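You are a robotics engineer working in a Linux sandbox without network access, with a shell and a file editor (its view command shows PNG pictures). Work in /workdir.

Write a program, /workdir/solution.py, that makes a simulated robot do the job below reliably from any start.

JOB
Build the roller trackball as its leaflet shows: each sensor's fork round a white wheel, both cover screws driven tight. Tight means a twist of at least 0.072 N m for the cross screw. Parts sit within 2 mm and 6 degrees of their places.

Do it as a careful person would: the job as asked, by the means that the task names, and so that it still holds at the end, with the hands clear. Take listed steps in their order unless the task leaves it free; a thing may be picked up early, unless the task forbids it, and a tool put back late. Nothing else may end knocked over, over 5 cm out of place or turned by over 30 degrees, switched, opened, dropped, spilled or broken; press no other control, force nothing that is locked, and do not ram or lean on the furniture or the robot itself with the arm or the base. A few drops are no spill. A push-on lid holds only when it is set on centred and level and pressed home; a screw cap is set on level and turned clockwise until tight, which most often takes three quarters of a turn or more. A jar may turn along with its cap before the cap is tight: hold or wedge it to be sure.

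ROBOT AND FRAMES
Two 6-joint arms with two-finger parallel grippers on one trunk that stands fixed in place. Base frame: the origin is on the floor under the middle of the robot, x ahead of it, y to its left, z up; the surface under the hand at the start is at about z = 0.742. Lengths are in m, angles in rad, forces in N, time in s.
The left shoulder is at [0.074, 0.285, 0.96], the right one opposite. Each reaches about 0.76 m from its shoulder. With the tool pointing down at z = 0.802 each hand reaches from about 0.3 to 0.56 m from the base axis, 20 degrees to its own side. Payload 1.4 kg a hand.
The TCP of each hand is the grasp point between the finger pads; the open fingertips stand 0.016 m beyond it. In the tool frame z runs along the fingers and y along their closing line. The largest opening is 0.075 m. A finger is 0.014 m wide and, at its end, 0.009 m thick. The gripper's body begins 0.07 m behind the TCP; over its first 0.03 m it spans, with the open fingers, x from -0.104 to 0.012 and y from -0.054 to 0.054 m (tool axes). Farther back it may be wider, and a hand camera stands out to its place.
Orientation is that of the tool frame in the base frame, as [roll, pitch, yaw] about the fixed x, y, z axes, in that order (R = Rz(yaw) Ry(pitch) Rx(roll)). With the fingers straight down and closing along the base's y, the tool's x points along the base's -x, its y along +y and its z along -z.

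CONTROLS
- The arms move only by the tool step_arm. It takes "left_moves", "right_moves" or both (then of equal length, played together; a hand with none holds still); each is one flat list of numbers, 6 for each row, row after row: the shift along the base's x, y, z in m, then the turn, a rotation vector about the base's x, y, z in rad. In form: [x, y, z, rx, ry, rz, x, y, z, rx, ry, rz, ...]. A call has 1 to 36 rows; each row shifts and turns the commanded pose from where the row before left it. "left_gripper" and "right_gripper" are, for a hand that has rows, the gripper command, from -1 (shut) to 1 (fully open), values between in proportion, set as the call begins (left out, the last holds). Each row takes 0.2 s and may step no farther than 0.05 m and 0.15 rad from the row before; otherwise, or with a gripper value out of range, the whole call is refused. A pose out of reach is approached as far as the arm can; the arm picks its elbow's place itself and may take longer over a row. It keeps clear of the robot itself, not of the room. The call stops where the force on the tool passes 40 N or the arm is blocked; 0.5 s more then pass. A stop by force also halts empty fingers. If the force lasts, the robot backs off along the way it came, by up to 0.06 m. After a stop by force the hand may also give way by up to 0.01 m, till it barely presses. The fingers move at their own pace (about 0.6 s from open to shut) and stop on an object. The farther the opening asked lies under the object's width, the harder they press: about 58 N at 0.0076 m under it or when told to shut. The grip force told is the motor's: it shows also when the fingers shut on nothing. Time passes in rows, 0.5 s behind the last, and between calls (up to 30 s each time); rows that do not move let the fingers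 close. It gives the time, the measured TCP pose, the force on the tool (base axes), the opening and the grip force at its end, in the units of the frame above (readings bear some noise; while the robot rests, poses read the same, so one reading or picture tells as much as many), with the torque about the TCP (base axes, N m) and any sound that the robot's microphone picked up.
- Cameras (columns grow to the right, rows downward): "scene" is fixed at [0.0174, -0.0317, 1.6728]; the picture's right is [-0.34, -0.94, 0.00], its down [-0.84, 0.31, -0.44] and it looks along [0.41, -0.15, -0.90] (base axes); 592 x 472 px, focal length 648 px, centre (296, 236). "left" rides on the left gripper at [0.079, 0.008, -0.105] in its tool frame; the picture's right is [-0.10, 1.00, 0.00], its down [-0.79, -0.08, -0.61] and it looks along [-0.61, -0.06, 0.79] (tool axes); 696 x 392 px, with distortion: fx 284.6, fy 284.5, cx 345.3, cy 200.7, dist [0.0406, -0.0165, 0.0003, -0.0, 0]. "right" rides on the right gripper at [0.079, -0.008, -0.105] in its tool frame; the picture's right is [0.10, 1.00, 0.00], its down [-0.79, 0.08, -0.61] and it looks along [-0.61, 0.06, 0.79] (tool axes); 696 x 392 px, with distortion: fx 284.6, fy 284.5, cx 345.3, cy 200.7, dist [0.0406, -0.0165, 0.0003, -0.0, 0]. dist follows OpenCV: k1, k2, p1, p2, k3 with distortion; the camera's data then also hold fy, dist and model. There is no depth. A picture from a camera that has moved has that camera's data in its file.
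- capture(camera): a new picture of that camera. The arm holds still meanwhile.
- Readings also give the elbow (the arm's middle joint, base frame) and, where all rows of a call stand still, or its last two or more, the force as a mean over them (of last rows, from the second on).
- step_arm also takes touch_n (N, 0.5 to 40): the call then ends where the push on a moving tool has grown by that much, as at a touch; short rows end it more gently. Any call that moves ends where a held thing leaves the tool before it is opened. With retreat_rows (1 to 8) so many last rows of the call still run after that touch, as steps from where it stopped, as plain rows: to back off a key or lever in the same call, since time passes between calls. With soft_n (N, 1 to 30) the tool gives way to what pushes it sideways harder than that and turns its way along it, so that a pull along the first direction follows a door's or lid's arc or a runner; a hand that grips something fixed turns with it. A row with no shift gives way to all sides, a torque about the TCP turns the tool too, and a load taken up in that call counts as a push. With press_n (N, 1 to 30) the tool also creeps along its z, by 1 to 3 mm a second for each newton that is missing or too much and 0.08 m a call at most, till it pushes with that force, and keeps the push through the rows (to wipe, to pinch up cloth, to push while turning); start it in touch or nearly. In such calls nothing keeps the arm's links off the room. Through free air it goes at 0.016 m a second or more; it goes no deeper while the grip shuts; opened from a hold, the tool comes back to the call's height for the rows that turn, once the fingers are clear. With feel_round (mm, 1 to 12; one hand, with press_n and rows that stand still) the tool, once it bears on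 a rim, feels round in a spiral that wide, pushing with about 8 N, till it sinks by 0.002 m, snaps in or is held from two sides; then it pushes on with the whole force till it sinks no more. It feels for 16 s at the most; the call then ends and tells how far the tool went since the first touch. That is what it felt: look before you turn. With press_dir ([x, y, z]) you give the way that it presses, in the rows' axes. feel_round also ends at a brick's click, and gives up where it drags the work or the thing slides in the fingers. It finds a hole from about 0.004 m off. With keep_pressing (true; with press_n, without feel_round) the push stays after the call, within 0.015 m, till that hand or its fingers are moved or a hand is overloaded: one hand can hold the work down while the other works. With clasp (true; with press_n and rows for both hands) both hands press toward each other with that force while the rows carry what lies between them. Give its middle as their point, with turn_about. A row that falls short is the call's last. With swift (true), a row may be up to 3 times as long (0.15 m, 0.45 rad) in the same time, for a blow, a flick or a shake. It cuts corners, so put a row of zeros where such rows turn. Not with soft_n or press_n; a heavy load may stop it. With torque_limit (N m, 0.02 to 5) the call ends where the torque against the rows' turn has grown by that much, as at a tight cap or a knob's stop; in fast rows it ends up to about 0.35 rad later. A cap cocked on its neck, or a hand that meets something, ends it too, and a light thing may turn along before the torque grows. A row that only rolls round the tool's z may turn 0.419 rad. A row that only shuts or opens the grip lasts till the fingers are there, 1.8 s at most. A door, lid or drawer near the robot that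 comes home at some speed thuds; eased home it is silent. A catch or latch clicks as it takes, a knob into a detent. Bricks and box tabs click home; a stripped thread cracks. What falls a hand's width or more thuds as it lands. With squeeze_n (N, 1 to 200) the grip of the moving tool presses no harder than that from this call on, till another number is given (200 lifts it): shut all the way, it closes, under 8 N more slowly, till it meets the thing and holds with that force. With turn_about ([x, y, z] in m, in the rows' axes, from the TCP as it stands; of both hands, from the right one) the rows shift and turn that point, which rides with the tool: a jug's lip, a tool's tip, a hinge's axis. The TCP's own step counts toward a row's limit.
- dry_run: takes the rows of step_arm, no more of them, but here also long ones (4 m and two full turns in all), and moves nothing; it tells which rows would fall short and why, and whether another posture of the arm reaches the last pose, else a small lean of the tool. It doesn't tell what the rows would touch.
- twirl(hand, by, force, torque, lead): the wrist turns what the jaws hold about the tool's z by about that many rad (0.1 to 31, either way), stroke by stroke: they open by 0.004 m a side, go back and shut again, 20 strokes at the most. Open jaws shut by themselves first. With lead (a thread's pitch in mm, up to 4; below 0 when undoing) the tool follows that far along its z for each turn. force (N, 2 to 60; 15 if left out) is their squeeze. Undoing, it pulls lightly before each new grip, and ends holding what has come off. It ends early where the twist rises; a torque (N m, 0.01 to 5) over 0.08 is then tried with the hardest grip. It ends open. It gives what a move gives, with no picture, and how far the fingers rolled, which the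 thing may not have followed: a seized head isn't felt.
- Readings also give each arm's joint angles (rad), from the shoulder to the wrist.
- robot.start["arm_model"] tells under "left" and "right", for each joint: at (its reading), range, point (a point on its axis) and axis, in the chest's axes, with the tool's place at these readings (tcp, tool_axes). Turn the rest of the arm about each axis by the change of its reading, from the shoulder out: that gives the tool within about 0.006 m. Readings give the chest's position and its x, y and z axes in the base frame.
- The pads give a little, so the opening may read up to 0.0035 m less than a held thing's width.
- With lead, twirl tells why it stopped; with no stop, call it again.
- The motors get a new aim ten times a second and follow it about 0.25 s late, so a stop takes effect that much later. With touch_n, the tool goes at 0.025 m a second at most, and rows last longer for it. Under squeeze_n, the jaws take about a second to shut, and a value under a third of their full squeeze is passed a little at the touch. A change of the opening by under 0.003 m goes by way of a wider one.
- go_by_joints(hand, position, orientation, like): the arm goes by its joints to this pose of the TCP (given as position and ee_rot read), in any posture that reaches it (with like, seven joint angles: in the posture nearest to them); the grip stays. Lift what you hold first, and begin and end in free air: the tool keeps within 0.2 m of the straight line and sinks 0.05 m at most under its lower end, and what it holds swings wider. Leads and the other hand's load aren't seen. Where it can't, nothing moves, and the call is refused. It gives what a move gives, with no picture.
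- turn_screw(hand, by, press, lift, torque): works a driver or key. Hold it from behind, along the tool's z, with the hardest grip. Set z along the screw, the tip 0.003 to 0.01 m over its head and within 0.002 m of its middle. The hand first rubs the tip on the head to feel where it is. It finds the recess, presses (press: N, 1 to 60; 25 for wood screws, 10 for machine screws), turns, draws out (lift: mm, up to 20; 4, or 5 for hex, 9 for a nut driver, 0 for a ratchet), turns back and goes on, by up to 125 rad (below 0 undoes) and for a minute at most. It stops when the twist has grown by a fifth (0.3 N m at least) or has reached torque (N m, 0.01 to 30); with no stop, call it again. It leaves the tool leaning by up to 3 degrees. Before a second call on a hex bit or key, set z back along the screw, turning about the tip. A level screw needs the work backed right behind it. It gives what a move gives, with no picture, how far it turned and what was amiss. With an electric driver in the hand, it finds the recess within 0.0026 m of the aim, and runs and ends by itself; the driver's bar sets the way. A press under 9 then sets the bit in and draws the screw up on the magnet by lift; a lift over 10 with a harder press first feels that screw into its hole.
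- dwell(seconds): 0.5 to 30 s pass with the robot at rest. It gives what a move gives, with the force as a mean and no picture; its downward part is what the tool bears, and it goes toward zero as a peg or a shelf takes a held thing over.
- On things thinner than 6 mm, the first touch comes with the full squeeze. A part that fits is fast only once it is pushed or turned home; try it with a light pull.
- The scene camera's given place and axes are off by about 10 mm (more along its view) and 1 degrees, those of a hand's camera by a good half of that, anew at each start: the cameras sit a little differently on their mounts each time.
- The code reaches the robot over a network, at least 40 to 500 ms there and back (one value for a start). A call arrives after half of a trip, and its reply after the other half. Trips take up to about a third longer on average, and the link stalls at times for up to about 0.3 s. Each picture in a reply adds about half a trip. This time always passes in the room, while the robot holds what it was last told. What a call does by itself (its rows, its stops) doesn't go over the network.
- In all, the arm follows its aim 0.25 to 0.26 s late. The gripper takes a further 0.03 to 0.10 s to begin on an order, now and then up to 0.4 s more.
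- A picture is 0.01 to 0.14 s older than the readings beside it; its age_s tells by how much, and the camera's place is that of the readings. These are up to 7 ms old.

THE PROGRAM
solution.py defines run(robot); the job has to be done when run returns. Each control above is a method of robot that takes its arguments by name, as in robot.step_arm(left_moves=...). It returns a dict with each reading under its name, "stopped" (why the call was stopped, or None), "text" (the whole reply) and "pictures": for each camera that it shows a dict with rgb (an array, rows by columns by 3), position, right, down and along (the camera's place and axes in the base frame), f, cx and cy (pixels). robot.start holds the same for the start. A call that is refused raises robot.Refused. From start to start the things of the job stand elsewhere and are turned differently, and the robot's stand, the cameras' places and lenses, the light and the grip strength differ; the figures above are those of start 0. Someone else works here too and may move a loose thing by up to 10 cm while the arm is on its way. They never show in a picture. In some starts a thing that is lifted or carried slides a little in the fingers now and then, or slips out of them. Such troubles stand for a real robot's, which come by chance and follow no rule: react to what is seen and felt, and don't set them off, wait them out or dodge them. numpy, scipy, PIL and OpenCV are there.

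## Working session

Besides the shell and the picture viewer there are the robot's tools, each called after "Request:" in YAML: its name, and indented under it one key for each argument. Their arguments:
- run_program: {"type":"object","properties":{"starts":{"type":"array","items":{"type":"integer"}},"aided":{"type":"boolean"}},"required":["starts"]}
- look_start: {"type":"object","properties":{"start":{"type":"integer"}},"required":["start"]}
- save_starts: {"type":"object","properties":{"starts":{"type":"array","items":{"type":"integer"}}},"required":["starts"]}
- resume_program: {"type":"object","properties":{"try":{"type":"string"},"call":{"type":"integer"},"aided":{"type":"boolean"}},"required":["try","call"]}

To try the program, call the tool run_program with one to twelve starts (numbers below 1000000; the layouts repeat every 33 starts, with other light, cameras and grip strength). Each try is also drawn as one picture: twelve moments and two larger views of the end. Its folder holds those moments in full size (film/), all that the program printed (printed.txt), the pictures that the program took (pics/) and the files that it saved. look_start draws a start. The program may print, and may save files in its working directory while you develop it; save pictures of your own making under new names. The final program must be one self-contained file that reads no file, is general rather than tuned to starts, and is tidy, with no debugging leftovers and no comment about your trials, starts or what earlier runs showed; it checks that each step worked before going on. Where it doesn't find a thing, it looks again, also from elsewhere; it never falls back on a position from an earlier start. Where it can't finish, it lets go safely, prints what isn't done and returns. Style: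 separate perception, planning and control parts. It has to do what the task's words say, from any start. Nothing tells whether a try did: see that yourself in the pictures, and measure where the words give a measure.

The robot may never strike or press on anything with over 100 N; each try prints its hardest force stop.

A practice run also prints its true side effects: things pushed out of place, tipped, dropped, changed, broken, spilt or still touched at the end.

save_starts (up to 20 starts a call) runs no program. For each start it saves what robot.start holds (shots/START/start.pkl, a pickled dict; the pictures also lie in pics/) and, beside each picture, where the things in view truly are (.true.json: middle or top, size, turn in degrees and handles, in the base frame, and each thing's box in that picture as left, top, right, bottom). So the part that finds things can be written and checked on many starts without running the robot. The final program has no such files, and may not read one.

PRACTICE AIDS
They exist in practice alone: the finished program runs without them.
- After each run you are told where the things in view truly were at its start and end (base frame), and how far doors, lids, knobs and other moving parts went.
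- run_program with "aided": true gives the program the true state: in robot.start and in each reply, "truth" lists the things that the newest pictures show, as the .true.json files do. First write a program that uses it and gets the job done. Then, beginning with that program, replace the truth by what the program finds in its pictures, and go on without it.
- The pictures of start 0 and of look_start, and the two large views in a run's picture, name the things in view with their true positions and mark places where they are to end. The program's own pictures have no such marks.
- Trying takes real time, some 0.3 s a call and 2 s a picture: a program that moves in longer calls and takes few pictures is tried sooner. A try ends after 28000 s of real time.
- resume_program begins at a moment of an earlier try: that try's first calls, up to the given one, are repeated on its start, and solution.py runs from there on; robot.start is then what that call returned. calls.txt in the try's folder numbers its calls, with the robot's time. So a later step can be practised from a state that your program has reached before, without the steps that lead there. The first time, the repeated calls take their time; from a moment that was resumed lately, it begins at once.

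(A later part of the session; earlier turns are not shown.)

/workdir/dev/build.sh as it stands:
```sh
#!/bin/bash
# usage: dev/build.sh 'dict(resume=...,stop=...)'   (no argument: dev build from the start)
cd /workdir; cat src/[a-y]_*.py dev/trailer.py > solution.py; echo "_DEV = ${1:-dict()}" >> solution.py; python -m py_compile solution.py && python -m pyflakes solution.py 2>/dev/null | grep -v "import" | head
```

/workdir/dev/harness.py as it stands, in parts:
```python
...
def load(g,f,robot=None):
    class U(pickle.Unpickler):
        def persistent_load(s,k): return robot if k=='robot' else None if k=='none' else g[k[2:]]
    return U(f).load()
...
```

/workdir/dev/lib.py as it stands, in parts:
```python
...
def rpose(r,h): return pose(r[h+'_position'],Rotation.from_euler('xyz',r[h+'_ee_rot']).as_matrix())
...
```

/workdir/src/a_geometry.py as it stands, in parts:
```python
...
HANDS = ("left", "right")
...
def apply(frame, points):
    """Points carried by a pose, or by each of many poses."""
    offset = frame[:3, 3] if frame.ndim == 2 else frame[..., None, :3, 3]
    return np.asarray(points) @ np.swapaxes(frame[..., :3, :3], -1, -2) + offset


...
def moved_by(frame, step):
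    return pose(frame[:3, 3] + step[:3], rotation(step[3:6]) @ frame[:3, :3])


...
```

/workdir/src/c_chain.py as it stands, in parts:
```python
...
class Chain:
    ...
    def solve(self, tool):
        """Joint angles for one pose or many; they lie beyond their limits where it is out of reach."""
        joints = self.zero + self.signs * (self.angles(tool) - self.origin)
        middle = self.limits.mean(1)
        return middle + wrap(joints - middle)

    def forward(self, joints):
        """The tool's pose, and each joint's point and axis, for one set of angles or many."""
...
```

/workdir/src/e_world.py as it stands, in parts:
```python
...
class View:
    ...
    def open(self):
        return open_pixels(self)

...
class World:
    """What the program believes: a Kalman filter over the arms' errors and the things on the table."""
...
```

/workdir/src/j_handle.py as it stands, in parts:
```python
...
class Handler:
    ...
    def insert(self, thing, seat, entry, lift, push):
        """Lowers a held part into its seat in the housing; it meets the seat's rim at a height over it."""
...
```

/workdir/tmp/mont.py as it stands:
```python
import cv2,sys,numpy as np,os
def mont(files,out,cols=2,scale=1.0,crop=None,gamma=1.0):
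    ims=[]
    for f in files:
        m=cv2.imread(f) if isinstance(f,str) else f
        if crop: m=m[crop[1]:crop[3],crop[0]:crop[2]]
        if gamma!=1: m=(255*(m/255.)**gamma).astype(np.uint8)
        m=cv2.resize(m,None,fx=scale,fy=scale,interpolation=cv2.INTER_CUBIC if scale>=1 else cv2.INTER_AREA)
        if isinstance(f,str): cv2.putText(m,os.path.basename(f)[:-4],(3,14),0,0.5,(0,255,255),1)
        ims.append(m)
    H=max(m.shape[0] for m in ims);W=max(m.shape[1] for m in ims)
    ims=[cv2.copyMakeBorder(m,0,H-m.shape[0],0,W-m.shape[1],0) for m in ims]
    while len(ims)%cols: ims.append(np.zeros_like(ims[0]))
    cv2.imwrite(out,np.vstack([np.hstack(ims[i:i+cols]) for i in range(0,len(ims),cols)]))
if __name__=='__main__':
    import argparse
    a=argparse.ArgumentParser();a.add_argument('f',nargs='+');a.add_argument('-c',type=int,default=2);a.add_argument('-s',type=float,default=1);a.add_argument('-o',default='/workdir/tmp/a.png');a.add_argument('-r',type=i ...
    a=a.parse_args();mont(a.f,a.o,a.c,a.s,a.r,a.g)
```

```bash
cd /workdir
sed -n '/^== 1/,$p' runs/015_start0/trace.txt | grep -v File | cut -c1-130 | head -16; grep -E "identify|^==" runs/015_start4/trace.txt; sed -n '/^== 2/,/^== 3/p' runs/015_start4/trace.txt | cut -c1-110; sed -n '/^== 6/,$p' runs/015_start4/trace.txt | grep -v -E "File|^    " | cut -c1-110
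```

```text
== 1 place the housing (call 27, t 82, real 86)
  take housing right tool z [-0.0, -0.0, -1.0] x [-0.58, -0.82, 0.0]
  #28 r move10 err [0.4 0.4 -0.1 -0.0 0.1 0.1] at [ 287.8 -159.4  821. ]
  #29 obs driver ok 0.71 n204 [-1.2 -0.2 0.8 0.0 0.1 0.4]
  #29 obs housing ok 0.69 n1042 [0.5 -1.2 0.6 0.0 -0.1 -0.3]
  #30 r move9 err [1.7 0.0 1.0 0.0 -0.0 -0.2] at [ 288.8 -158.5  787.1]
  #31 obs driver ok 0.66 n153 [-0.7 -0.9 -0.4 -0.1 -0.0 0.2]
  #31 obs housing ok 0.68 n917 [0.2 -0.0 0.3 -0.0 -0.1 -0.1]
  #32 r move1 err [1.0 0.3 1.1 0.2 -0.2 0.2] at [ 288.2 -158.1  787.2]
  #33 r move1 err [0.1 -0.0 -0.2 -0.0 0.0 0.1] at [ 287.3 -158.4  785.9]
  #34 jaws 0 -> 13.5 58.3N
#35 step_arm: stopped in row 15 (right hand): the held thing left the tool; the commanded pose is now the measured one {'time': 11
Traceback (most recent call last):
== 0 find the parts (call 0, t 0, real 0)
  #23 identify [556.9 -52.6 772. ] 0.88 n50
  #25 identify [ 513.9 -218.4  764. ] 0.82 n168
  #27 identify [ 267.1 -300.5  764. ] 0.71 n166
== 1 place the housing (call 27, t 80, real 81)
== 2 fit the first encoder roller (call 27, t 80, real 98)
== 3 fit the second encoder roller (call 55, t 156, real 157)
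== 4 fit the idler roller (call 81, t 207, real 209)
== 5 fit the first sensor (call 111, t 269, real 264)
== 6 fit the second sensor (call 149, t 338, real 331)
== 2 fit the first encoder roller (call 27, t 80, real 98)
  take encoder roller 1 left tool z [0.17, 0.01, -0.98] x [-0.98, -0.07, -0.17]
  #28 r move11 err [1.0 0.2 1.1 -0.4 -0.5 -0.1] at [ 251.  -449.8  981.1]
  #29 l move22 err [0.2 -0.8 5.5 -0.0 -0.4 0.0] at [501.9 111.7 810.8]
  #30 obs rest ok 0.70 n572 [-0.1 -2.3 -0.3 -0.3 0.1 0.0]
  #30 ins encoder roller 1 ok 0.54 n163 [-0.2 0.5 0.5 -0.1 0.1 -0.2]
  #31 l move10 err [0.8 0.0 3.3 -0.2 -0.2 0.1] at [502.5 112.9 774.1]
  #32 obs rest ok 0.68 n471 [-0.4 -0.7 -0.1 -0.3 0.0 0.1]
  #32 ins encoder roller 1 ok 0.50 n139 [-0.4 -0.0 0.3 0.0 0.3 -0.3]
  #33 l move1 err [1.0 -0.6 2.0 -0.1 -0.1 -0.1] at [502.5 112.2 773.1]
  #34 l move1 err [1.5 -1.0 2.0 -0.1 -0.3 0.2] at [502.9 111.8 773.1]
  #35 l move1 err [0.6 -0.5 0.2 -0.1 -0.2 -0.0] at [502.  112.2 771.3]
  #36 l move1 err [0.5 -0.2 0.1 -0.1 -0.0 0.0] at [501.9 112.5 771.4]
  #37 jaws 0 -> 11.0 22.1N
  #38 l move9 err [-1.6 1.0 -8.8 0.4 0.8 0.1] at [500.4 113.4 797.6]
  #39 ins encoder roller 1 ok 0.55 n112 [0.4 0.0 0.5 0.0 -2.0 -0.0]
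  #40 l move14 err [-2.1 -2.1 -0.7 -0.0 0.1 -0.2] at [367.8 -67.7 800.1]
  #41 obs cover ok 0.66 n247 [-0.9 0.5 1.9 -0.1 0.3 -0.0]
  #41 obs rest ok 0.81 n604 [-0.2 -0.5 0.6 0.1 0.1 0.2]
  #41 obs housing ok 0.70 n952 [-0.4 0.1 0.3 -0.0 0.0 0.0]
  #41 ins encoder roller 1 ok 0.57 n100 [-0.2 0.2 0.1 0.0 -0.1 -0.3]
  #42 l move6 err [0.1 2.2 0.2 0.3 -0.0 -0.0] at [371.4 -64.4 777.7]
  #43 obs housing ok 0.58 n713 [-1.3 -0.2 0.0 0.0 0.1 -0.1]
  #43 ins encoder roller 1 ok 0.68 n122 [-0.2 -0.0 -0.2 -0.0 1.8 -0.1]
  #44 l move1 err [1.0 -1.0 -0.0 -0.2 -0.1 0.0] at [372.9 -67.4 777.9]
  #45 l move1 err [-0.8 1.0 0.0 0.2 0.2 0.0] at [371.2 -65.4 778. ]
  #46 l move1 err [-0.8 0.7 0.0 0.1 0.1 -0.0] at [371.2 -65.7 778. ]
  #47 l move1 err [0.1 -0.2 0.4 0.1 -0.1 0.1] at [372.  -66.6 778.4]
  #48 l move1 err [-0.4 -0.3 -0.1 -0.0 0.0 -0.1] at [371.6 -66.9 778.3]
  #49 l move1 err [0.0 -0.0 0.0 -0.1 0.1 0.1] at [372.  -66.6 778.3]
  #50 l move10 push err [-0.3 0.2 1.2 -0.1 0.2 -0.1] at [370.7 -65.2 771.9]
  #51 l move2 push err [0.5 0.3 1.8 -0.0 0.0 0.1] at [371.2 -65.  771.8]
  #52 obs housing FAIL 0.57 n685 [0.2 0.2 -0.2 -0.0 0.0 -0.0]
  #52 ins encoder roller 1 ok 0.67 n119 [-0.4 -0.1 0.2 0.0 -0.1 -0.0]
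  release encoder roller 1 at [0.2 24.3 18.9 -0.4 2.2 0.1]
  #53 jaws 0.018600000000000002 -> 18.8 0.0N
  #54 l move9 err [-1.1 1.8 -6.7 0.6 0.5 -0.0] at [369.9 -63.3 800.2]
  #55 obs cover ok 0.66 n233 [-0.6 -0.9 0.7 -0.1 0.2 -0.0]
  #55 obs rest ok 0.84 n566 [-0.2 -0.2 0.5 0.1 0.0 0.0]
  #55 obs housing ok 0.69 n933 [-0.2 0.1 0.2 -0.0 0.0 -0.0]
  #55 ins encoder roller 1 ok 0.70 n158 [-0.6 0.2 0.4 -0.0 -0.9 -0.1]
== 3 fit the second encoder roller (call 55, t 156, real 157)
== 6 fit the second sensor (call 149, t 338, real 331)
  take sensor 2 right tool z [0.0, -0.0, -1.0] x [-0.5, 0.87, -0.0]
  #150 r move23 err [1.6 0.6 1.6 0.0 -0.6 0.2] at [ 269.  -300.4  810.5]
  #151 obs cover ok 0.75 n501 [-3.3 -0.5 -1.6 0.2 0.4 -0.2]
  #151 obs sensor 2 ok 0.60 n141 [-0.4 -0.0 0.0 -0.0 0.0 0.2]
  #152 r move10 err [-3.1 -0.7 -1.7 0.1 0.4 -0.3] at [ 263.9 -302.   772.2]
  #153 obs cover ok 0.66 n371 [-1.0 0.3 -0.7 0.1 0.1 -0.2]
  #153 obs sensor 2 ok 0.47 n110 [-0.8 -0.1 0.2 0.0 0.0 0.1]
  #154 r move1 err [2.1 -0.1 2.5 -0.2 -0.6 0.3] at [ 268.8 -301.7  776.5]
  #155 r move1 err [0.1 -0.4 -0.2 0.1 -0.0 0.1] at [ 266.9 -302.   773.7]
  #156 jaws 0 -> 15.1 25.0N
  #157 r move9 err [2.2 -0.2 1.2 -0.1 -0.7 -0.1] at [ 269.1 -302.3  810. ]
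  #158 ins sensor 2 ok 0.64 n115 [-0.1 -0.3 -0.5 -0.4 0.4 -0.1]
  #159 r move11 err [0.5 -0.0 1.0 0.3 0.0 -0.3] at [ 334.4 -118.5  816.7]
  #160 obs cover ok 0.76 n563 [1.6 0.5 -0.0 0.0 -0.2 0.1]
  #160 obs driver FAIL 0.58 n222 [-0.2 0.1 0.5 0.1 0.0 0.0]
  #160 obs housing ok 0.65 n708 [0.8 -0.2 0.4 0.1 0.0 0.1]
  #160 ins sensor 2 ok 0.53 n95 [0.3 -0.4 -0.2 -0.6 -0.4 -0.1]
  #161 r move6 err [0.3 0.1 -0.1 0.0 0.1 0.2] at [ 336.3 -117.9  794.7]
  #162 obs cover ok 0.75 n552 [1.1 -0.2 -0.1 -0.0 -0.1 0.2]
  #162 obs driver FAIL 0.59 n213 [-0.2 0.0 0.0 -0.0 -0.0 0.0]
  #162 obs housing ok 0.69 n746 [0.2 -0.1 0.1 0.0 -0.0 0.0]
  #162 ins sensor 2 ok 0.50 n84 [0.0 0.1 -0.1 0.2 -0.0 -0.0]
  #163 r move1 err [0.2 -0.0 0.0 -0.0 0.0 -0.2] at [ 336.3 -118.3  794.8]
  #164 r move10 push err [-0.5 -0.4 1.8 -0.1 0.0 0.1] at [ 334.3 -119.6  789.8]
  #165 r move6 push err [0.3 -0.4 9.0 0.1 0.0 -0.1] at [ 334.6 -120.   789.1]
  #166 obs housing ok 0.70 n678 [0.1 -0.9 -0.4 -0.1 0.1 0.1]
  #166 obs cover ok 0.72 n524 [-0.1 0.0 -0.3 0.0 -0.1 -0.0]
  #166 obs driver FAIL 0.59 n209 [-0.0 -0.2 -0.4 -0.1 -0.0 0.0]
  #166 ins sensor 2 ok 0.49 n67 [-0.0 -0.1 -0.4 0.3 0.0 -0.0]
  #167 r move3 err [0.7 0.7 -0.5 0.1 -0.2 -0.0] at [ 335.5 -118.8  796.3]
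  #168 obs cover ok 0.77 n565 [-0.1 0.2 0.3 0.0 0.0 0.0]
  #168 obs driver FAIL 0.59 n215 [-0.2 0.1 0.1 0.0 0.0 0.0]
  #168 obs housing ok 0.69 n715 [-0.1 0.3 0.3 0.1 0.0 0.0]
  #168 ins sensor 2 ok 0.62 n104 [-0.7 2.3 -0.4 5.5 1.5 0.1]
  #169 r move4 err [-0.8 -0.4 -1.0 -0.4 0.4 0.0] at [ 334.1 -118.5  794.8]
  #170 obs cover ok 0.71 n509 [1.1 -0.2 0.5 -0.1 -0.0 0.1]
  #170 obs driver ok 0.60 n213 [-0.3 -0.1 -0.5 -0.1 -0.0 0.1]
  #170 obs housing ok 0.70 n750 [0.0 0.2 0.1 0.0 0.0 -0.0]
  #170 ins sensor 2 ok 0.57 n93 [0.0 -0.2 0.1 -0.0 0.0 -0.0]
  #171 r move1 err [-0.4 -0.8 -0.0 -0.2 0.0 -0.0] at [ 334.  -119.2  794.6]
  #172 r move1 err [0.9 0.0 0.1 -0.0 -0.1 -0.1] at [ 335.3 -118.4  794.6]
  #173 r move1 err [0.4 -0.3 -0.0 -0.1 -0.1 -0.3] at [ 335.  -118.8  794.7]
  #174 r move1 err [0.1 0.1 0.0 -0.1 -0.0 -0.2] at [ 334.9 -118.4  794.8]
  #175 r move1 err [0.2 -0.1 0.0 0.0 -0.1 -0.1] at [ 335.  -118.5  794.8]
  #176 r move1 err [-1.6 -0.5 -0.0 -0.2 0.3 -0.0] at [ 333.1 -118.9  794.8]
  #177 r move10 push err [-0.4 -0.4 1.5 0.1 -0.0 -0.0] at [ 331.4 -120.1  790.2]
  #178 r move6 push err [0.2 -0.2 8.9 -0.0 0.0 -0.0] at [ 331.6 -120.3  789.7]
  #179 obs housing ok 0.67 n652 [-0.1 -0.7 -0.4 -0.1 0.1 -0.1]
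  #179 obs cover ok 0.69 n491 [-0.1 -0.2 -0.3 0.0 -0.1 -0.0]
  #179 obs driver FAIL 0.60 n216 [0.1 -0.2 -0.3 -0.0 -0.0 -0.0]
  #179 ins sensor 2 ok 0.57 n68 [-0.1 -0.3 0.0 -0.4 0.2 -0.1]
  #180 r move3 err [1.0 0.3 -0.4 -0.1 0.2 -0.1] at [ 332.6 -119.5  796.8]
  #181 obs cover ok 0.70 n503 [-0.5 0.0 0.3 -0.0 0.0 -0.1]
  #181 obs driver FAIL 0.59 n214 [-0.0 0.0 0.1 0.0 -0.0 0.0]
  #181 obs housing ok 0.68 n711 [-0.1 0.2 0.3 0.1 0.0 -0.0]
  #181 ins sensor 2 ok 0.61 n100 [-0.0 -0.4 0.2 -1.6 0.0 -0.2]
  #182 r move2 err [0.7 0.0 -0.6 -0.3 0.0 -0.0] at [ 336.  -119.5  794.9]
  #183 obs cover ok 0.70 n498 [-0.8 -0.3 -0.0 0.0 0.0 -0.1]
  #183 obs driver ok 0.61 n216 [0.2 -0.0 0.1 0.0 -0.0 -0.1]
  #183 obs housing ok 0.68 n714 [0.2 0.0 0.1 0.0 0.0 -0.0]
  #183 ins sensor 2 ok 0.53 n88 [0.0 -0.0 0.0 -0.1 0.0 -0.0]
  #184 r move1 err [0.0 0.0 0.1 -0.0 -0.0 0.1] at [ 335.  -119.4  795.1]
  #185 r move10 push err [-0.2 0.8 -2.0 -0.0 -0.1 0.1] at [ 333.3 -119.5  786.5]
  #186 r move4 push err [0.4 -0.1 -1.4 0.1 0.0 -0.1] at [ 333.8 -119.6  779.2]
  #187 obs housing ok 0.65 n582 [-0.6 0.4 -0.1 -0.0 0.1 0.1]
  #187 obs cover ok 0.68 n460 [0.3 -0.0 -0.2 0.0 -0.0 0.0]
  #187 obs driver ok 0.61 n212 [-0.1 0.0 -0.1 -0.0 0.0 0.0]
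  #187 ins sensor 2 ok 0.54 n48 [0.2 -0.3 0.0 -0.9 -0.4 -0.2]
  release sensor 2 at [-40.3 -27.2 3.9 -0.8 -0.9 90.4]
  #188 jaws 0.023 -> 23.2 0.1N
  #189 r move9 err [0.8 0.4 0.2 0.1 -0.1 -0.0] at [ 335.  -119.4  814.8]
  #190 obs cover ok 0.72 n540 [0.3 -0.7 0.2 -0.1 -0.0 -0.0]
  #190 obs driver FAIL 0.59 n229 [-0.1 -0.0 -0.0 -0.0 0.0 -0.0]
  #190 obs housing ok 0.68 n780 [-0.1 0.0 0.1 0.0 0.0 0.0]
  #190 ins sensor 2 FAIL 0.36 n60 [0.2 -0.4 0.3 0.4 0.1 0.4]
Traceback (most recent call last):
<run_path>.Missing: the sensor 2 is not where it was expected
```

View /workdir/runs/015_start0/film.png

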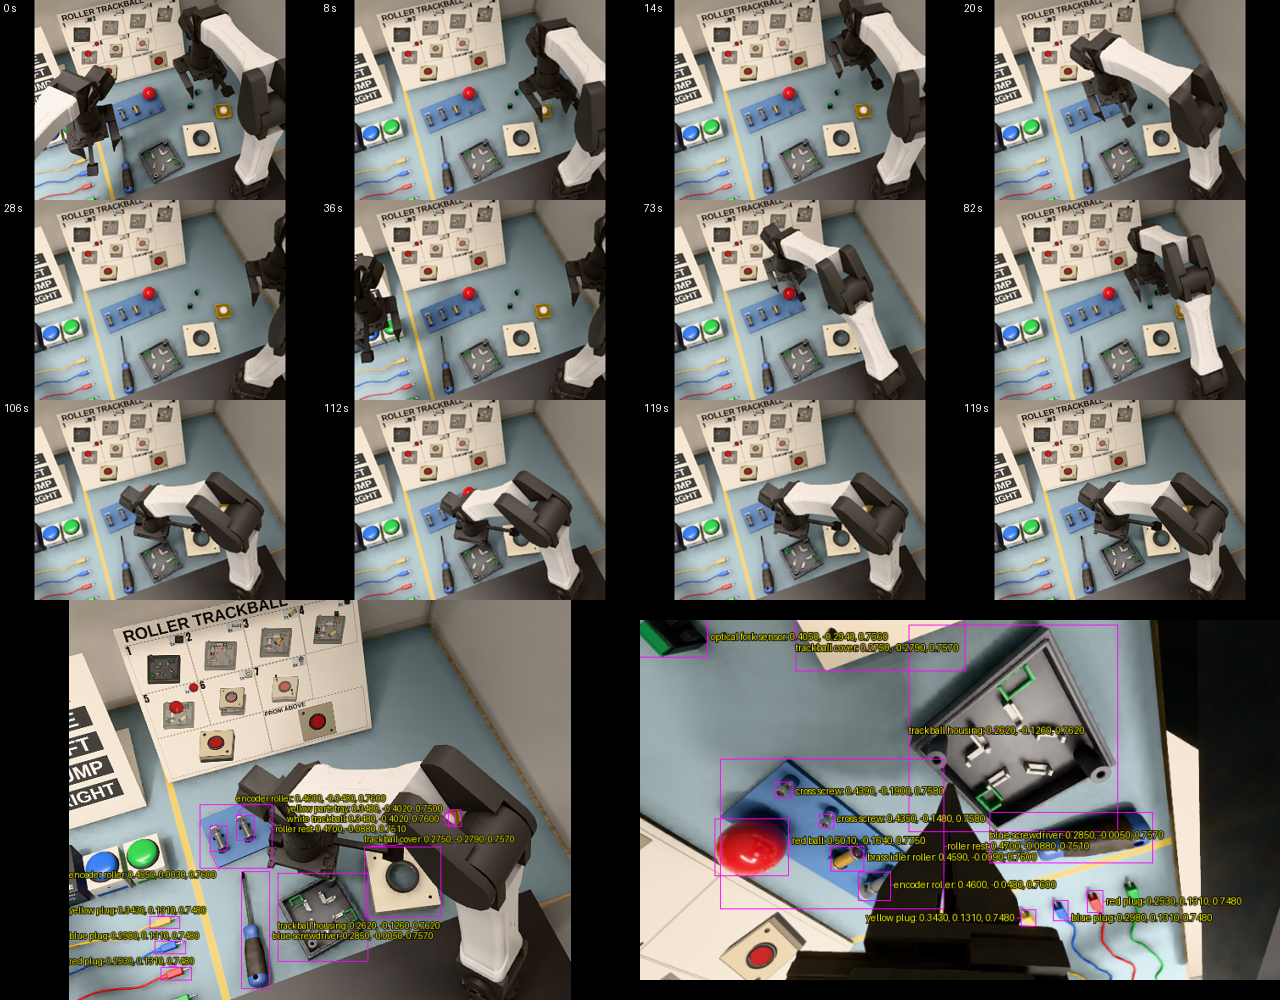

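```bash
cd /workdir; ls runs/015_start0 runs/015_start0/film; python - <<'E'
import pickle
s,L=pickle.load(open('/workdir/runs/015_start0/log.pkl','rb'))
for c,n,k,r in L[-3:]: print(c,n,{a:b for a,b in k.items() if 'moves' not in a},len(k.get('right_moves',[]))//6,r['time'],r['right_position'],r['right_force'],r['right_moment'],r['right_width'],r['right_finger_force'])
print(r['text'][-700:])
E
```

```text
runs/015_start0:
calls.txt
ck_0_0.pkl
ck_1_27.pkl
end.pkl
film
film.png
fits.pkl
log.pkl
pics
printed.txt
solution.py
trace.txt

runs/015_start0/film:
00_0s.png
01_8s.png
02_14s.png
03_20s.png
04_28s.png
05_36s.png
06_73s.png
07_82s.png
08_106s.png
09_112s.png
10_119s.png
11_119s.png
33 step_arm {} 4 113.3 [0.2943, -0.1475, 0.7853] [-0.7, 1.1, 0.2] [-0.02, -0.04, 0.01] 0.0242 0.1
34 step_arm {'right_gripper': -1.0, 'squeeze_n': 200} 2 114.6 [0.2944, -0.1475, 0.7853] [0.1, 0.7, 0.5] [-0.17, -0.17, -0.01] 0.0135 58.3
35 step_arm {} 15 118.7 [0.2948, -0.1479, 0.8356] [0.0, -0.3, -0.7] [0.01, -0.03, 0.02] 0.0 41.7
h: 0.0749
left_finger_force: 0.0
left_joint angles: [-0.529, -0.049, 0.0, 1.866, 1.237, 1.58, -0.134]
left_elbow: [0.0654, 0.3024, 1.2239]
right_position: [0.2948, -0.1479, 0.8356]
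right_ee_rot: [3.117, 0.063, -2.204]
right_force: [0.0, -0.3, -0.7]
right_moment: [0.01, -0.03, 0.02]
right_width: 0.0
right_finger_force: 41.7
right_joint angles: [0.6, 0.29, 0.0, 2.084, 0.717, 1.527, -0.337]
right_elbow: [0.1379, -0.2429, 1.2121]
right joints allow a turn about the tool's z of: [2.443, -1.745]
chest position: [-0.0, -0.0, 0.9601]
chest axes: [[1.0, 0.0, 0.0], [0.0, 1.0, 0.0], [0.0, 0.0, 1.0]]
stopped in row 15 (right hand): the held thing left the tool; the commanded pose is now the measured one
```

```bash
cd /workdir; cat > dev/fric.py <<'E'
from lib import *
def moves(run):
    S,L=pickle.load(open(f'/workdir/runs/{run}/log.pkl','rb'));st=S[0];W=World(st);cmd={h:rpose(st,h) for h in HANDS};out=[];prev={h:W.hands[h].read for h in HANDS}
    for c,n,k,r in L:
        if n=='capture': continue
        if n!='step_arm' or r['stopped']: break
        for h in HANDS:
            if h+'_moves' not in k: continue
            C=W.hands[h].chain;P=[]
            for row in np.reshape(k[h+'_moves'],(-1,6)): cmd[h]=moved_by(cmd[h],row);P.append(cmd[h])
            Q=C.solve(np.array(P));q=C.solve(rpose(r,h))
            if len(Q)>=4 and np.abs(Q[-2]-Q[-4]).max()<1e-6 and np.abs(Q[-1]-Q[-2]).max()>1e-3 and not (len(Q)>=6 and np.abs(Q[-4]-2*Q[-5]+Q[-6]).max()<1e-6 and np.abs(Q[-4]-Q[-5]).max()>1e-4):
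                T,pts,ax=C.forward(q);rad=np.linalg.norm(pts[:,:2]-C.base[:2],axis=1);tr=np.linalg.norm(T[:2,3]-C.base[:2])
                out.append(dict(c=c,h=h,way=np.sign(Q[-2]-Q[-1])*(np.abs(Q[-2]-Q[-1])>2e-3),lead=Q[-2]-q,moved=q-prev[h],q=q,rad=rad,tr=tr,n=len(Q),T=T,pts=pts,ax=ax))
            prev[h]=q
    return out
E
cat > tmp/t15.py <<'E'
import sys;sys.path.insert(0,'/workdir/dev')
from fric import *
def gravity(m):
    # unit-mass torques on each joint from masses at the elbow, the wrist pitch joint and the hand's middle
    g=[]
    hand=apply(m['T'],[-.03,0,-.1])
    for first,p in((2,m['pts'][2]),(3,m['pts'][3]),(6,hand)): g.append([np.cross(m['ax'][j],p-m['pts'][j])[2] if j<first else 0 for j in range(6)])
    return np.array(g)
for run in sys.argv[1:]:
  M=moves(run)
  for h in HANDS:
    for j in range(6):
        m=[x for x in M if x['h']==h and x['way'][j] and abs(x['moved'][j])>2e-3]
        if len(m)<8: continue
        y=np.array([x['lead'][j] for x in m])*1e3;w=np.array([x['way'][j] for x in m]);G=np.array([np.array([1,.8,1.0])@gravity(x)[:,j] for x in m]);big=np.array([x['n']>6 for x in m])
        res=[]
        for X in(np.c_[w*0+1,w],np.c_[w*0+1,w,w*np.abs(G)],np.c_[w*0+1,w,w*np.abs(G),G],np.c_[w*0+1,w,w*np.abs(G),G,w*big]):
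            p=np.linalg.lstsq(X,y,rcond=None)[0];res.append(f'{np.std(y-X@p):.1f} {p.round(1)}')
        print(run,h[0],j+1,len(m),f'G {G.min():.2f}..{G.max():.2f}',' | '.join(res))
E
OMP_NUM_THREADS=1 python tmp/t15.py 015_start4 015_start0 | sed 's/  */ /g'
```

```text
015_start4 l 1 13 G 0.00..0.00 2.2 [-1.6 8. ] | 2.2 [-1.6 8. 0. ] | 2.2 [-1.6 8. 0. 0. ] | 2.2 [-1.6 4. 0. 0. 4. ]
015_start4 l 2 17 G -1.12..-0.42 8.2 [-2.5 27.1] | 3.4 [-4.9 1.1 29.6] | 2.8 [ 2.6 4.4 26.6 8.2] | 2.8 [ 2.6 2.2 26.6 8.2 2.2]
015_start4 l 3 21 G -0.48..-0.41 4.2 [-1.2 17.6] | 4.1 [ -1.4 54.1 -81.5] | 4.1 [ 4.6 58.3 -91. 13.5] | 4.0 [ 2.5 57.6 -86.7 9.2 -1.4]
015_start4 l 4 27 G -0.02..0.04 3.1 [-2.3 13.6] | 3.1 [ -2.3 13.9 -23.3] | 3.0 [ -1.8 14.8 -134.3 83.8] | 3.0 [ -1.8 14.5 -134.3 79.7 0.6]
015_start4 l 5 16 G -0.02..0.00 1.4 [ 0.1 15.4] | 1.4 [ 0.1 15.2 75.8] | 1.3 [ -0.2 14.7 211.2 -169.4] | 1.3 [ -0.3 14.4 202.6 -162.5 0.4]
015_start4 l 6 23 G -0.00..0.00 2.2 [-0.8 12.1] | 2.2 [ -0.8 12.3 -721.4] | 2.2 [ -0.3 12.3 -718.8 -2411.5] | 2.1 [ -0.1 13.7 -2938.3 -3249. -1.7]
015_start4 r 1 28 G 0.00..0.00 2.3 [-1.2 10.2] | 2.3 [-1.2 10.2 0. ] | 2.3 [-1.2 10.2 0. 0. ] | 2.2 [-1.2 8.6 0. 0. 1.8]
015_start4 r 2 37 G -1.16..-0.40 6.8 [-3.9 25.4] | 4.0 [-5.5 6.4 24.8] | 3.8 [-1.4 7. 24.5 5.4] | 3.8 [-1.1 6.1 24.3 5.8 1.3]
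015_start4 r 3 41 G -0.48..-0.25 6.1 [-0.5 16.4] | 5.7 [-0.3 1.2 36.8] | 5.7 [ 5.7 -0.3 40.1 14.3] | 5.6 [ 2.1 -2.4 41. 6. 2.4]
015_start4 r 4 49 G -0.03..0.05 4.7 [-2.6 13.5] | 4.7 [-2.5 13.2 17.8] | 4.7 [-2.5 13.2 17. 11. ] | 4.7 [-2.4 12.7 12.8 13.8 0.9]
015_start4 r 5 38 G -0.03..0.01 1.9 [-0.2 15.3] | 1.9 [-0.1 14.7 75.9] | 1.8 [ -0. 14.5 115. -67.6] | 1.6 [ 0.1 15.6 88.6 -36.8 -1.5]
015_start4 r 6 49 G -0.00..0.00 2.0 [-1.3 12.1] | 2.0 [ -1.3 12.2 -493.2] | 2.0 [ -1. 12.2 -541.2 -1620.3] | 2.0 [ -1. 12. -229.7 -1799.4 0.4]
015_start0 r 1 12 G 0.00..0.00 1.8 [-1. 12.2] | 1.8 [-1. 12.2 0. ] | 1.8 [-1. 12.2 0. 0. ] | 1.8 [-1. 6.1 0. 0. 6.1]
015_start0 r 2 13 G -1.00..-0.46 6.3 [-1.2 21.1] | 4.3 [-2.9 1.5 29. ] | 3.9 [ 4.7 0.8 31.1 11.5] | 3.9 [ 4.4 1.6 31.5 11.2 -1.2]
015_start0 r 3 12 G -0.48..-0.33 6.1 [-3.6 14.3] | 5.9 [ -4.9 33.9 -46.3] | 5.8 [ 15.4 22.4 -22.3 46.2] | 5.8 [ 15.4 11.2 -22.3 46.2 11.2]
015_start0 r 4 13 G -0.03..0.05 4.2 [ 0.3 14.6] | 4.2 [ 0.2 14.3 15.2] | 3.2 [ -0.8 15.4 -85.2 142.1] | 3.2 [ -0.8 15.4 -85.4 142.1 0. ]
015_start0 r 5 11 G -0.02..0.00 1.6 [ 0.2 14.8] | 0.7 [ 0.4 13.5 351.4] | 0.6 [ 0.4 13.9 103.2 227.5] | 0.5 [ 0.5 14.7 83.9 257.6 -0.8]
015_start0 r 6 14 G -0.00..0.00 1.8 [-3. 14.5] | 1.8 [-3. 14.5 -6.6] | 1.8 [ -3.3 14.7 -880.6 1384. ] | 1.7 [ -3.3 13.8 -395.1 1127.5 1. ]
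```

```bash
cd /workdir; cat > tmp/t16.py <<'E'
import sys;sys.path.insert(0,'/workdir/dev')
from fric import *
M=[m for m in moves('015_start4') if m['h']=='right']
for m in M[:62]:
    print(str(m['c']).rjust(3),str(m['n']).rjust(2),' '.join(f"{l*1e3:5.0f}{'+' if w>0 else '-' if w<0 else ' '}" for l,w in zip(m['lead'][:4],m['way'])),'| mv',' '.join(f'{x*1e3:5.0f}' for x in m['moved'][1:4]),'| q',m['q'][1:4])
E
OMP_NUM_THREADS=1 python tmp/t16.py
```

```text
  2 12   -10-   -21-    15+   -15- | mv   -31   303   -36 | q [0.08 1.84 1.45]
  4  9    10+    15+   -17-   -16- | mv    96  -164  -161 | q [0.17 1.68 1.29]
  6  9     9+    18+   -23-   -14- | mv    21   -37  -282 | q [0.2  1.64 1.01]
  8 14     7+    13+    -9-     7+ | mv   161  -219    82 | q [0.36 1.42 1.09]
 10  9     8+   -32-    20+    11+ | mv   -21    92   198 | q [0.34 1.52 1.29]
 12  9    11+   -27-    17+    13+ | mv   -85   134   156 | q [0.25 1.65 1.45]
 14 19   -14-   -24-    20+   -19- | mv  -209   127  -125 | q [0.04 1.78 1.32]
 22 31    10+    35+   -34-     3- | mv  1068 -1013  -123 | q [1.11 0.76 1.2 ]
 24 25   -10-   -37-    15+   -17- | mv  -286   537  -339 | q [0.82 1.3  0.86]
 26 16   -14-   -19-     8+   -12- | mv  -495   860   -38 | q [0.33 2.16 0.82]
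 28 14   -15-   -19-   -21-    16+ | mv  -281  -384   502 | q [0.05 1.78 1.32]
 83 27    12+    25+   -13-   -15- | mv  1079 -1008  -387 | q [1.13 0.77 0.93]
 85 13    11+    31+    11+   -13- | mv    37    60   -95 | q [1.16 0.83 0.84]
 87  4    -1     -4     31+   -29- | mv     3     0     2 | q [1.17 0.83 0.84]
 88  4    -1      2     17+   -17- | mv    -3     6    -7 | q [1.16 0.83 0.83]
 89  4    -0     -4     29+   -25- | mv     4    -4     2 | q [1.17 0.83 0.84]
 90  4    -1     -0     12+   -11- | mv    -1    11    -8 | q [1.17 0.84 0.83]
 91  4     0     -1    -15-    12+ | mv    -0    -6     4 | q [1.17 0.84 0.83]
 92  4    -1      0     15+     2  | mv    -1     5    -2 | q [1.17 0.84 0.83]
 94 12    -1    -45-   -30-    16+ | mv   -16   -56   104 | q [1.15 0.78 0.94]
 96 19   -11-   -36-    18+   -19- | mv  -651  1174  -563 | q [0.5  1.96 0.37]
 98  9    10+    18+    18+   -26- | mv    41    40   -97 | q [0.54 2.   0.28]
100  4    -2     -4     -1    -16- | mv    -0    -1    -8 | q [0.54 2.   0.27]
101  4    -1     -4     -1     14+ | mv     0    -1     1 | q [0.54 2.   0.27]
102  4    -1     -3     -2     -0  | mv    -1     1    -1 | q [0.54 2.   0.27]
103  4    -1     -4     -1      7+ | mv     0    -1     8 | q [0.54 2.   0.28]
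104  4    -1     -3     -4    -20- | mv    -1     2    -3 | q [0.54 2.   0.27]
105  4    -1     -5      0    -22- | mv     1    -2    -1 | q [0.54 2.   0.27]
110 12     0    -27-   -23-    16+ | mv   -87   -34   119 | q [0.47 1.97 0.37]
112 20   -13-    27+    10+   -14- | mv   435  -790   684 | q [0.9  1.18 1.05]
114 13     9+    29+    11+   -13- | mv    53    52  -100 | q [0.95 1.23 0.95]
116  4    -0     -2     20+   -23- | mv     0     6    -5 | q [0.95 1.24 0.95]
117  4   -10-    -1     -3      0  | mv    -1     1    -3 | q [0.95 1.24 0.94]
118  4    -2     -3     -2     10+ | mv     1    -1     7 | q [0.95 1.24 0.95]
119  4     1     -1     -4    -18- | mv    -1     1    -2 | q [0.95 1.24 0.95]
120  4    -1     -2     -2     -4  | mv     1    -1     1 | q [0.95 1.24 0.95]
122 12    -2    -36-   -19-    13+ | mv   -45   -50   102 | q [0.91 1.19 1.05]
124 16     4+    26+    11+   -16- | mv  -120   183   -84 | q [0.79 1.37 0.97]
126  9   -10-    17+    21+   -20- | mv    44    10   -59 | q [0.83 1.38 0.91]
128  4    -3     -4     -2     14+ | mv     0    -0     4 | q [0.83 1.38 0.91]
129  4    -1     -3     -3     -1  | mv    -1     1    -1 | q [0.83 1.38 0.91]
130  4    -2     -4     -1     -3  | mv     0    -1     1 | q [0.83 1.38 0.91]
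134  6    -1    -36-   -17-    13+ | mv   -14   -18    34 | q [0.83 1.38 0.92]
136  5     8+    17+    -8-     4+ | mv    12   -21    17 | q [0.84 1.36 0.94]
138  4    -1     -5      0     -3  | mv     0    -1    -1 | q [0.84 1.36 0.94]
139  4    -2     -5      0     -4  | mv     0    -1     1 | q [0.84 1.36 0.94]
140  4    -1     -6      1     -4  | mv     1    -1     1 | q [0.84 1.36 0.94]
142  4    -1     -6      2     -5  | mv     1    -2     2 | q [0.84 1.36 0.94]
143  4    -1     -5     -0     -4  | mv    -0    -0     1 | q [0.84 1.36 0.94]
148 12    -0    -34-   -16-    11+ | mv   -52   -49   104 | q [0.81 1.33 0.99]
150 35   -14-   -23-    15+   -15- | mv  -707  1126  -419 | q [0.11 2.45 0.57]
152 13    -6-    18+     8+   -13- | mv   145    56  -183 | q [0.25 2.51 0.39]
154  4     6+   -18-    -0     -5  | mv   -22    -1     3 | q [0.23 2.51 0.39]
155  4     1     20+    -1    -15- | mv    15    -0    -5 | q [0.24 2.51 0.39]
157 12    -2    -21-   -17-    15+ | mv  -134   -48   173 | q [0.11 2.46 0.56]
159 17    11+    23+   -16-    12+ | mv   425  -632   222 | q [0.54 1.83 0.79]
161  9     9+    19+    17+   -18- | mv    53    10   -63 | q [0.59 1.84 0.72]
163  4     0     -4      1     -4  | mv     1    -2     1 | q [0.59 1.84 0.72]
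167  6    -1    -28-   -17-    17+ | mv   -15    -8    19 | q [0.59 1.83 0.73]
169  7     8+   -35-    21+   -25- | mv   -86   133  -153 | q [0.5  1.97 0.58]
171  4    -0     -4     -1    -20- | mv    -1     1    -1 | q [0.5  1.97 0.58]
172  4     0     -5      2    -18- | mv     1    -2    -2 | q [0.5  1.96 0.58]
```

```bash
cd /workdir; ls; wc -l src/*
```

```text
__pycache__
dev
pics
runs
shots
solution.py
src
start0
tmp
  209 src/a_geometry.py
  124 src/b_shapes.py
   86 src/c_chain.py
  181 src/d_match.py
  207 src/e_world.py
  160 src/f_search.py
  120 src/g_survey.py
  253 src/h_plan.py
  157 src/i_arm.py
  158 src/j_handle.py
  116 src/k_job.py
 1771 total
```

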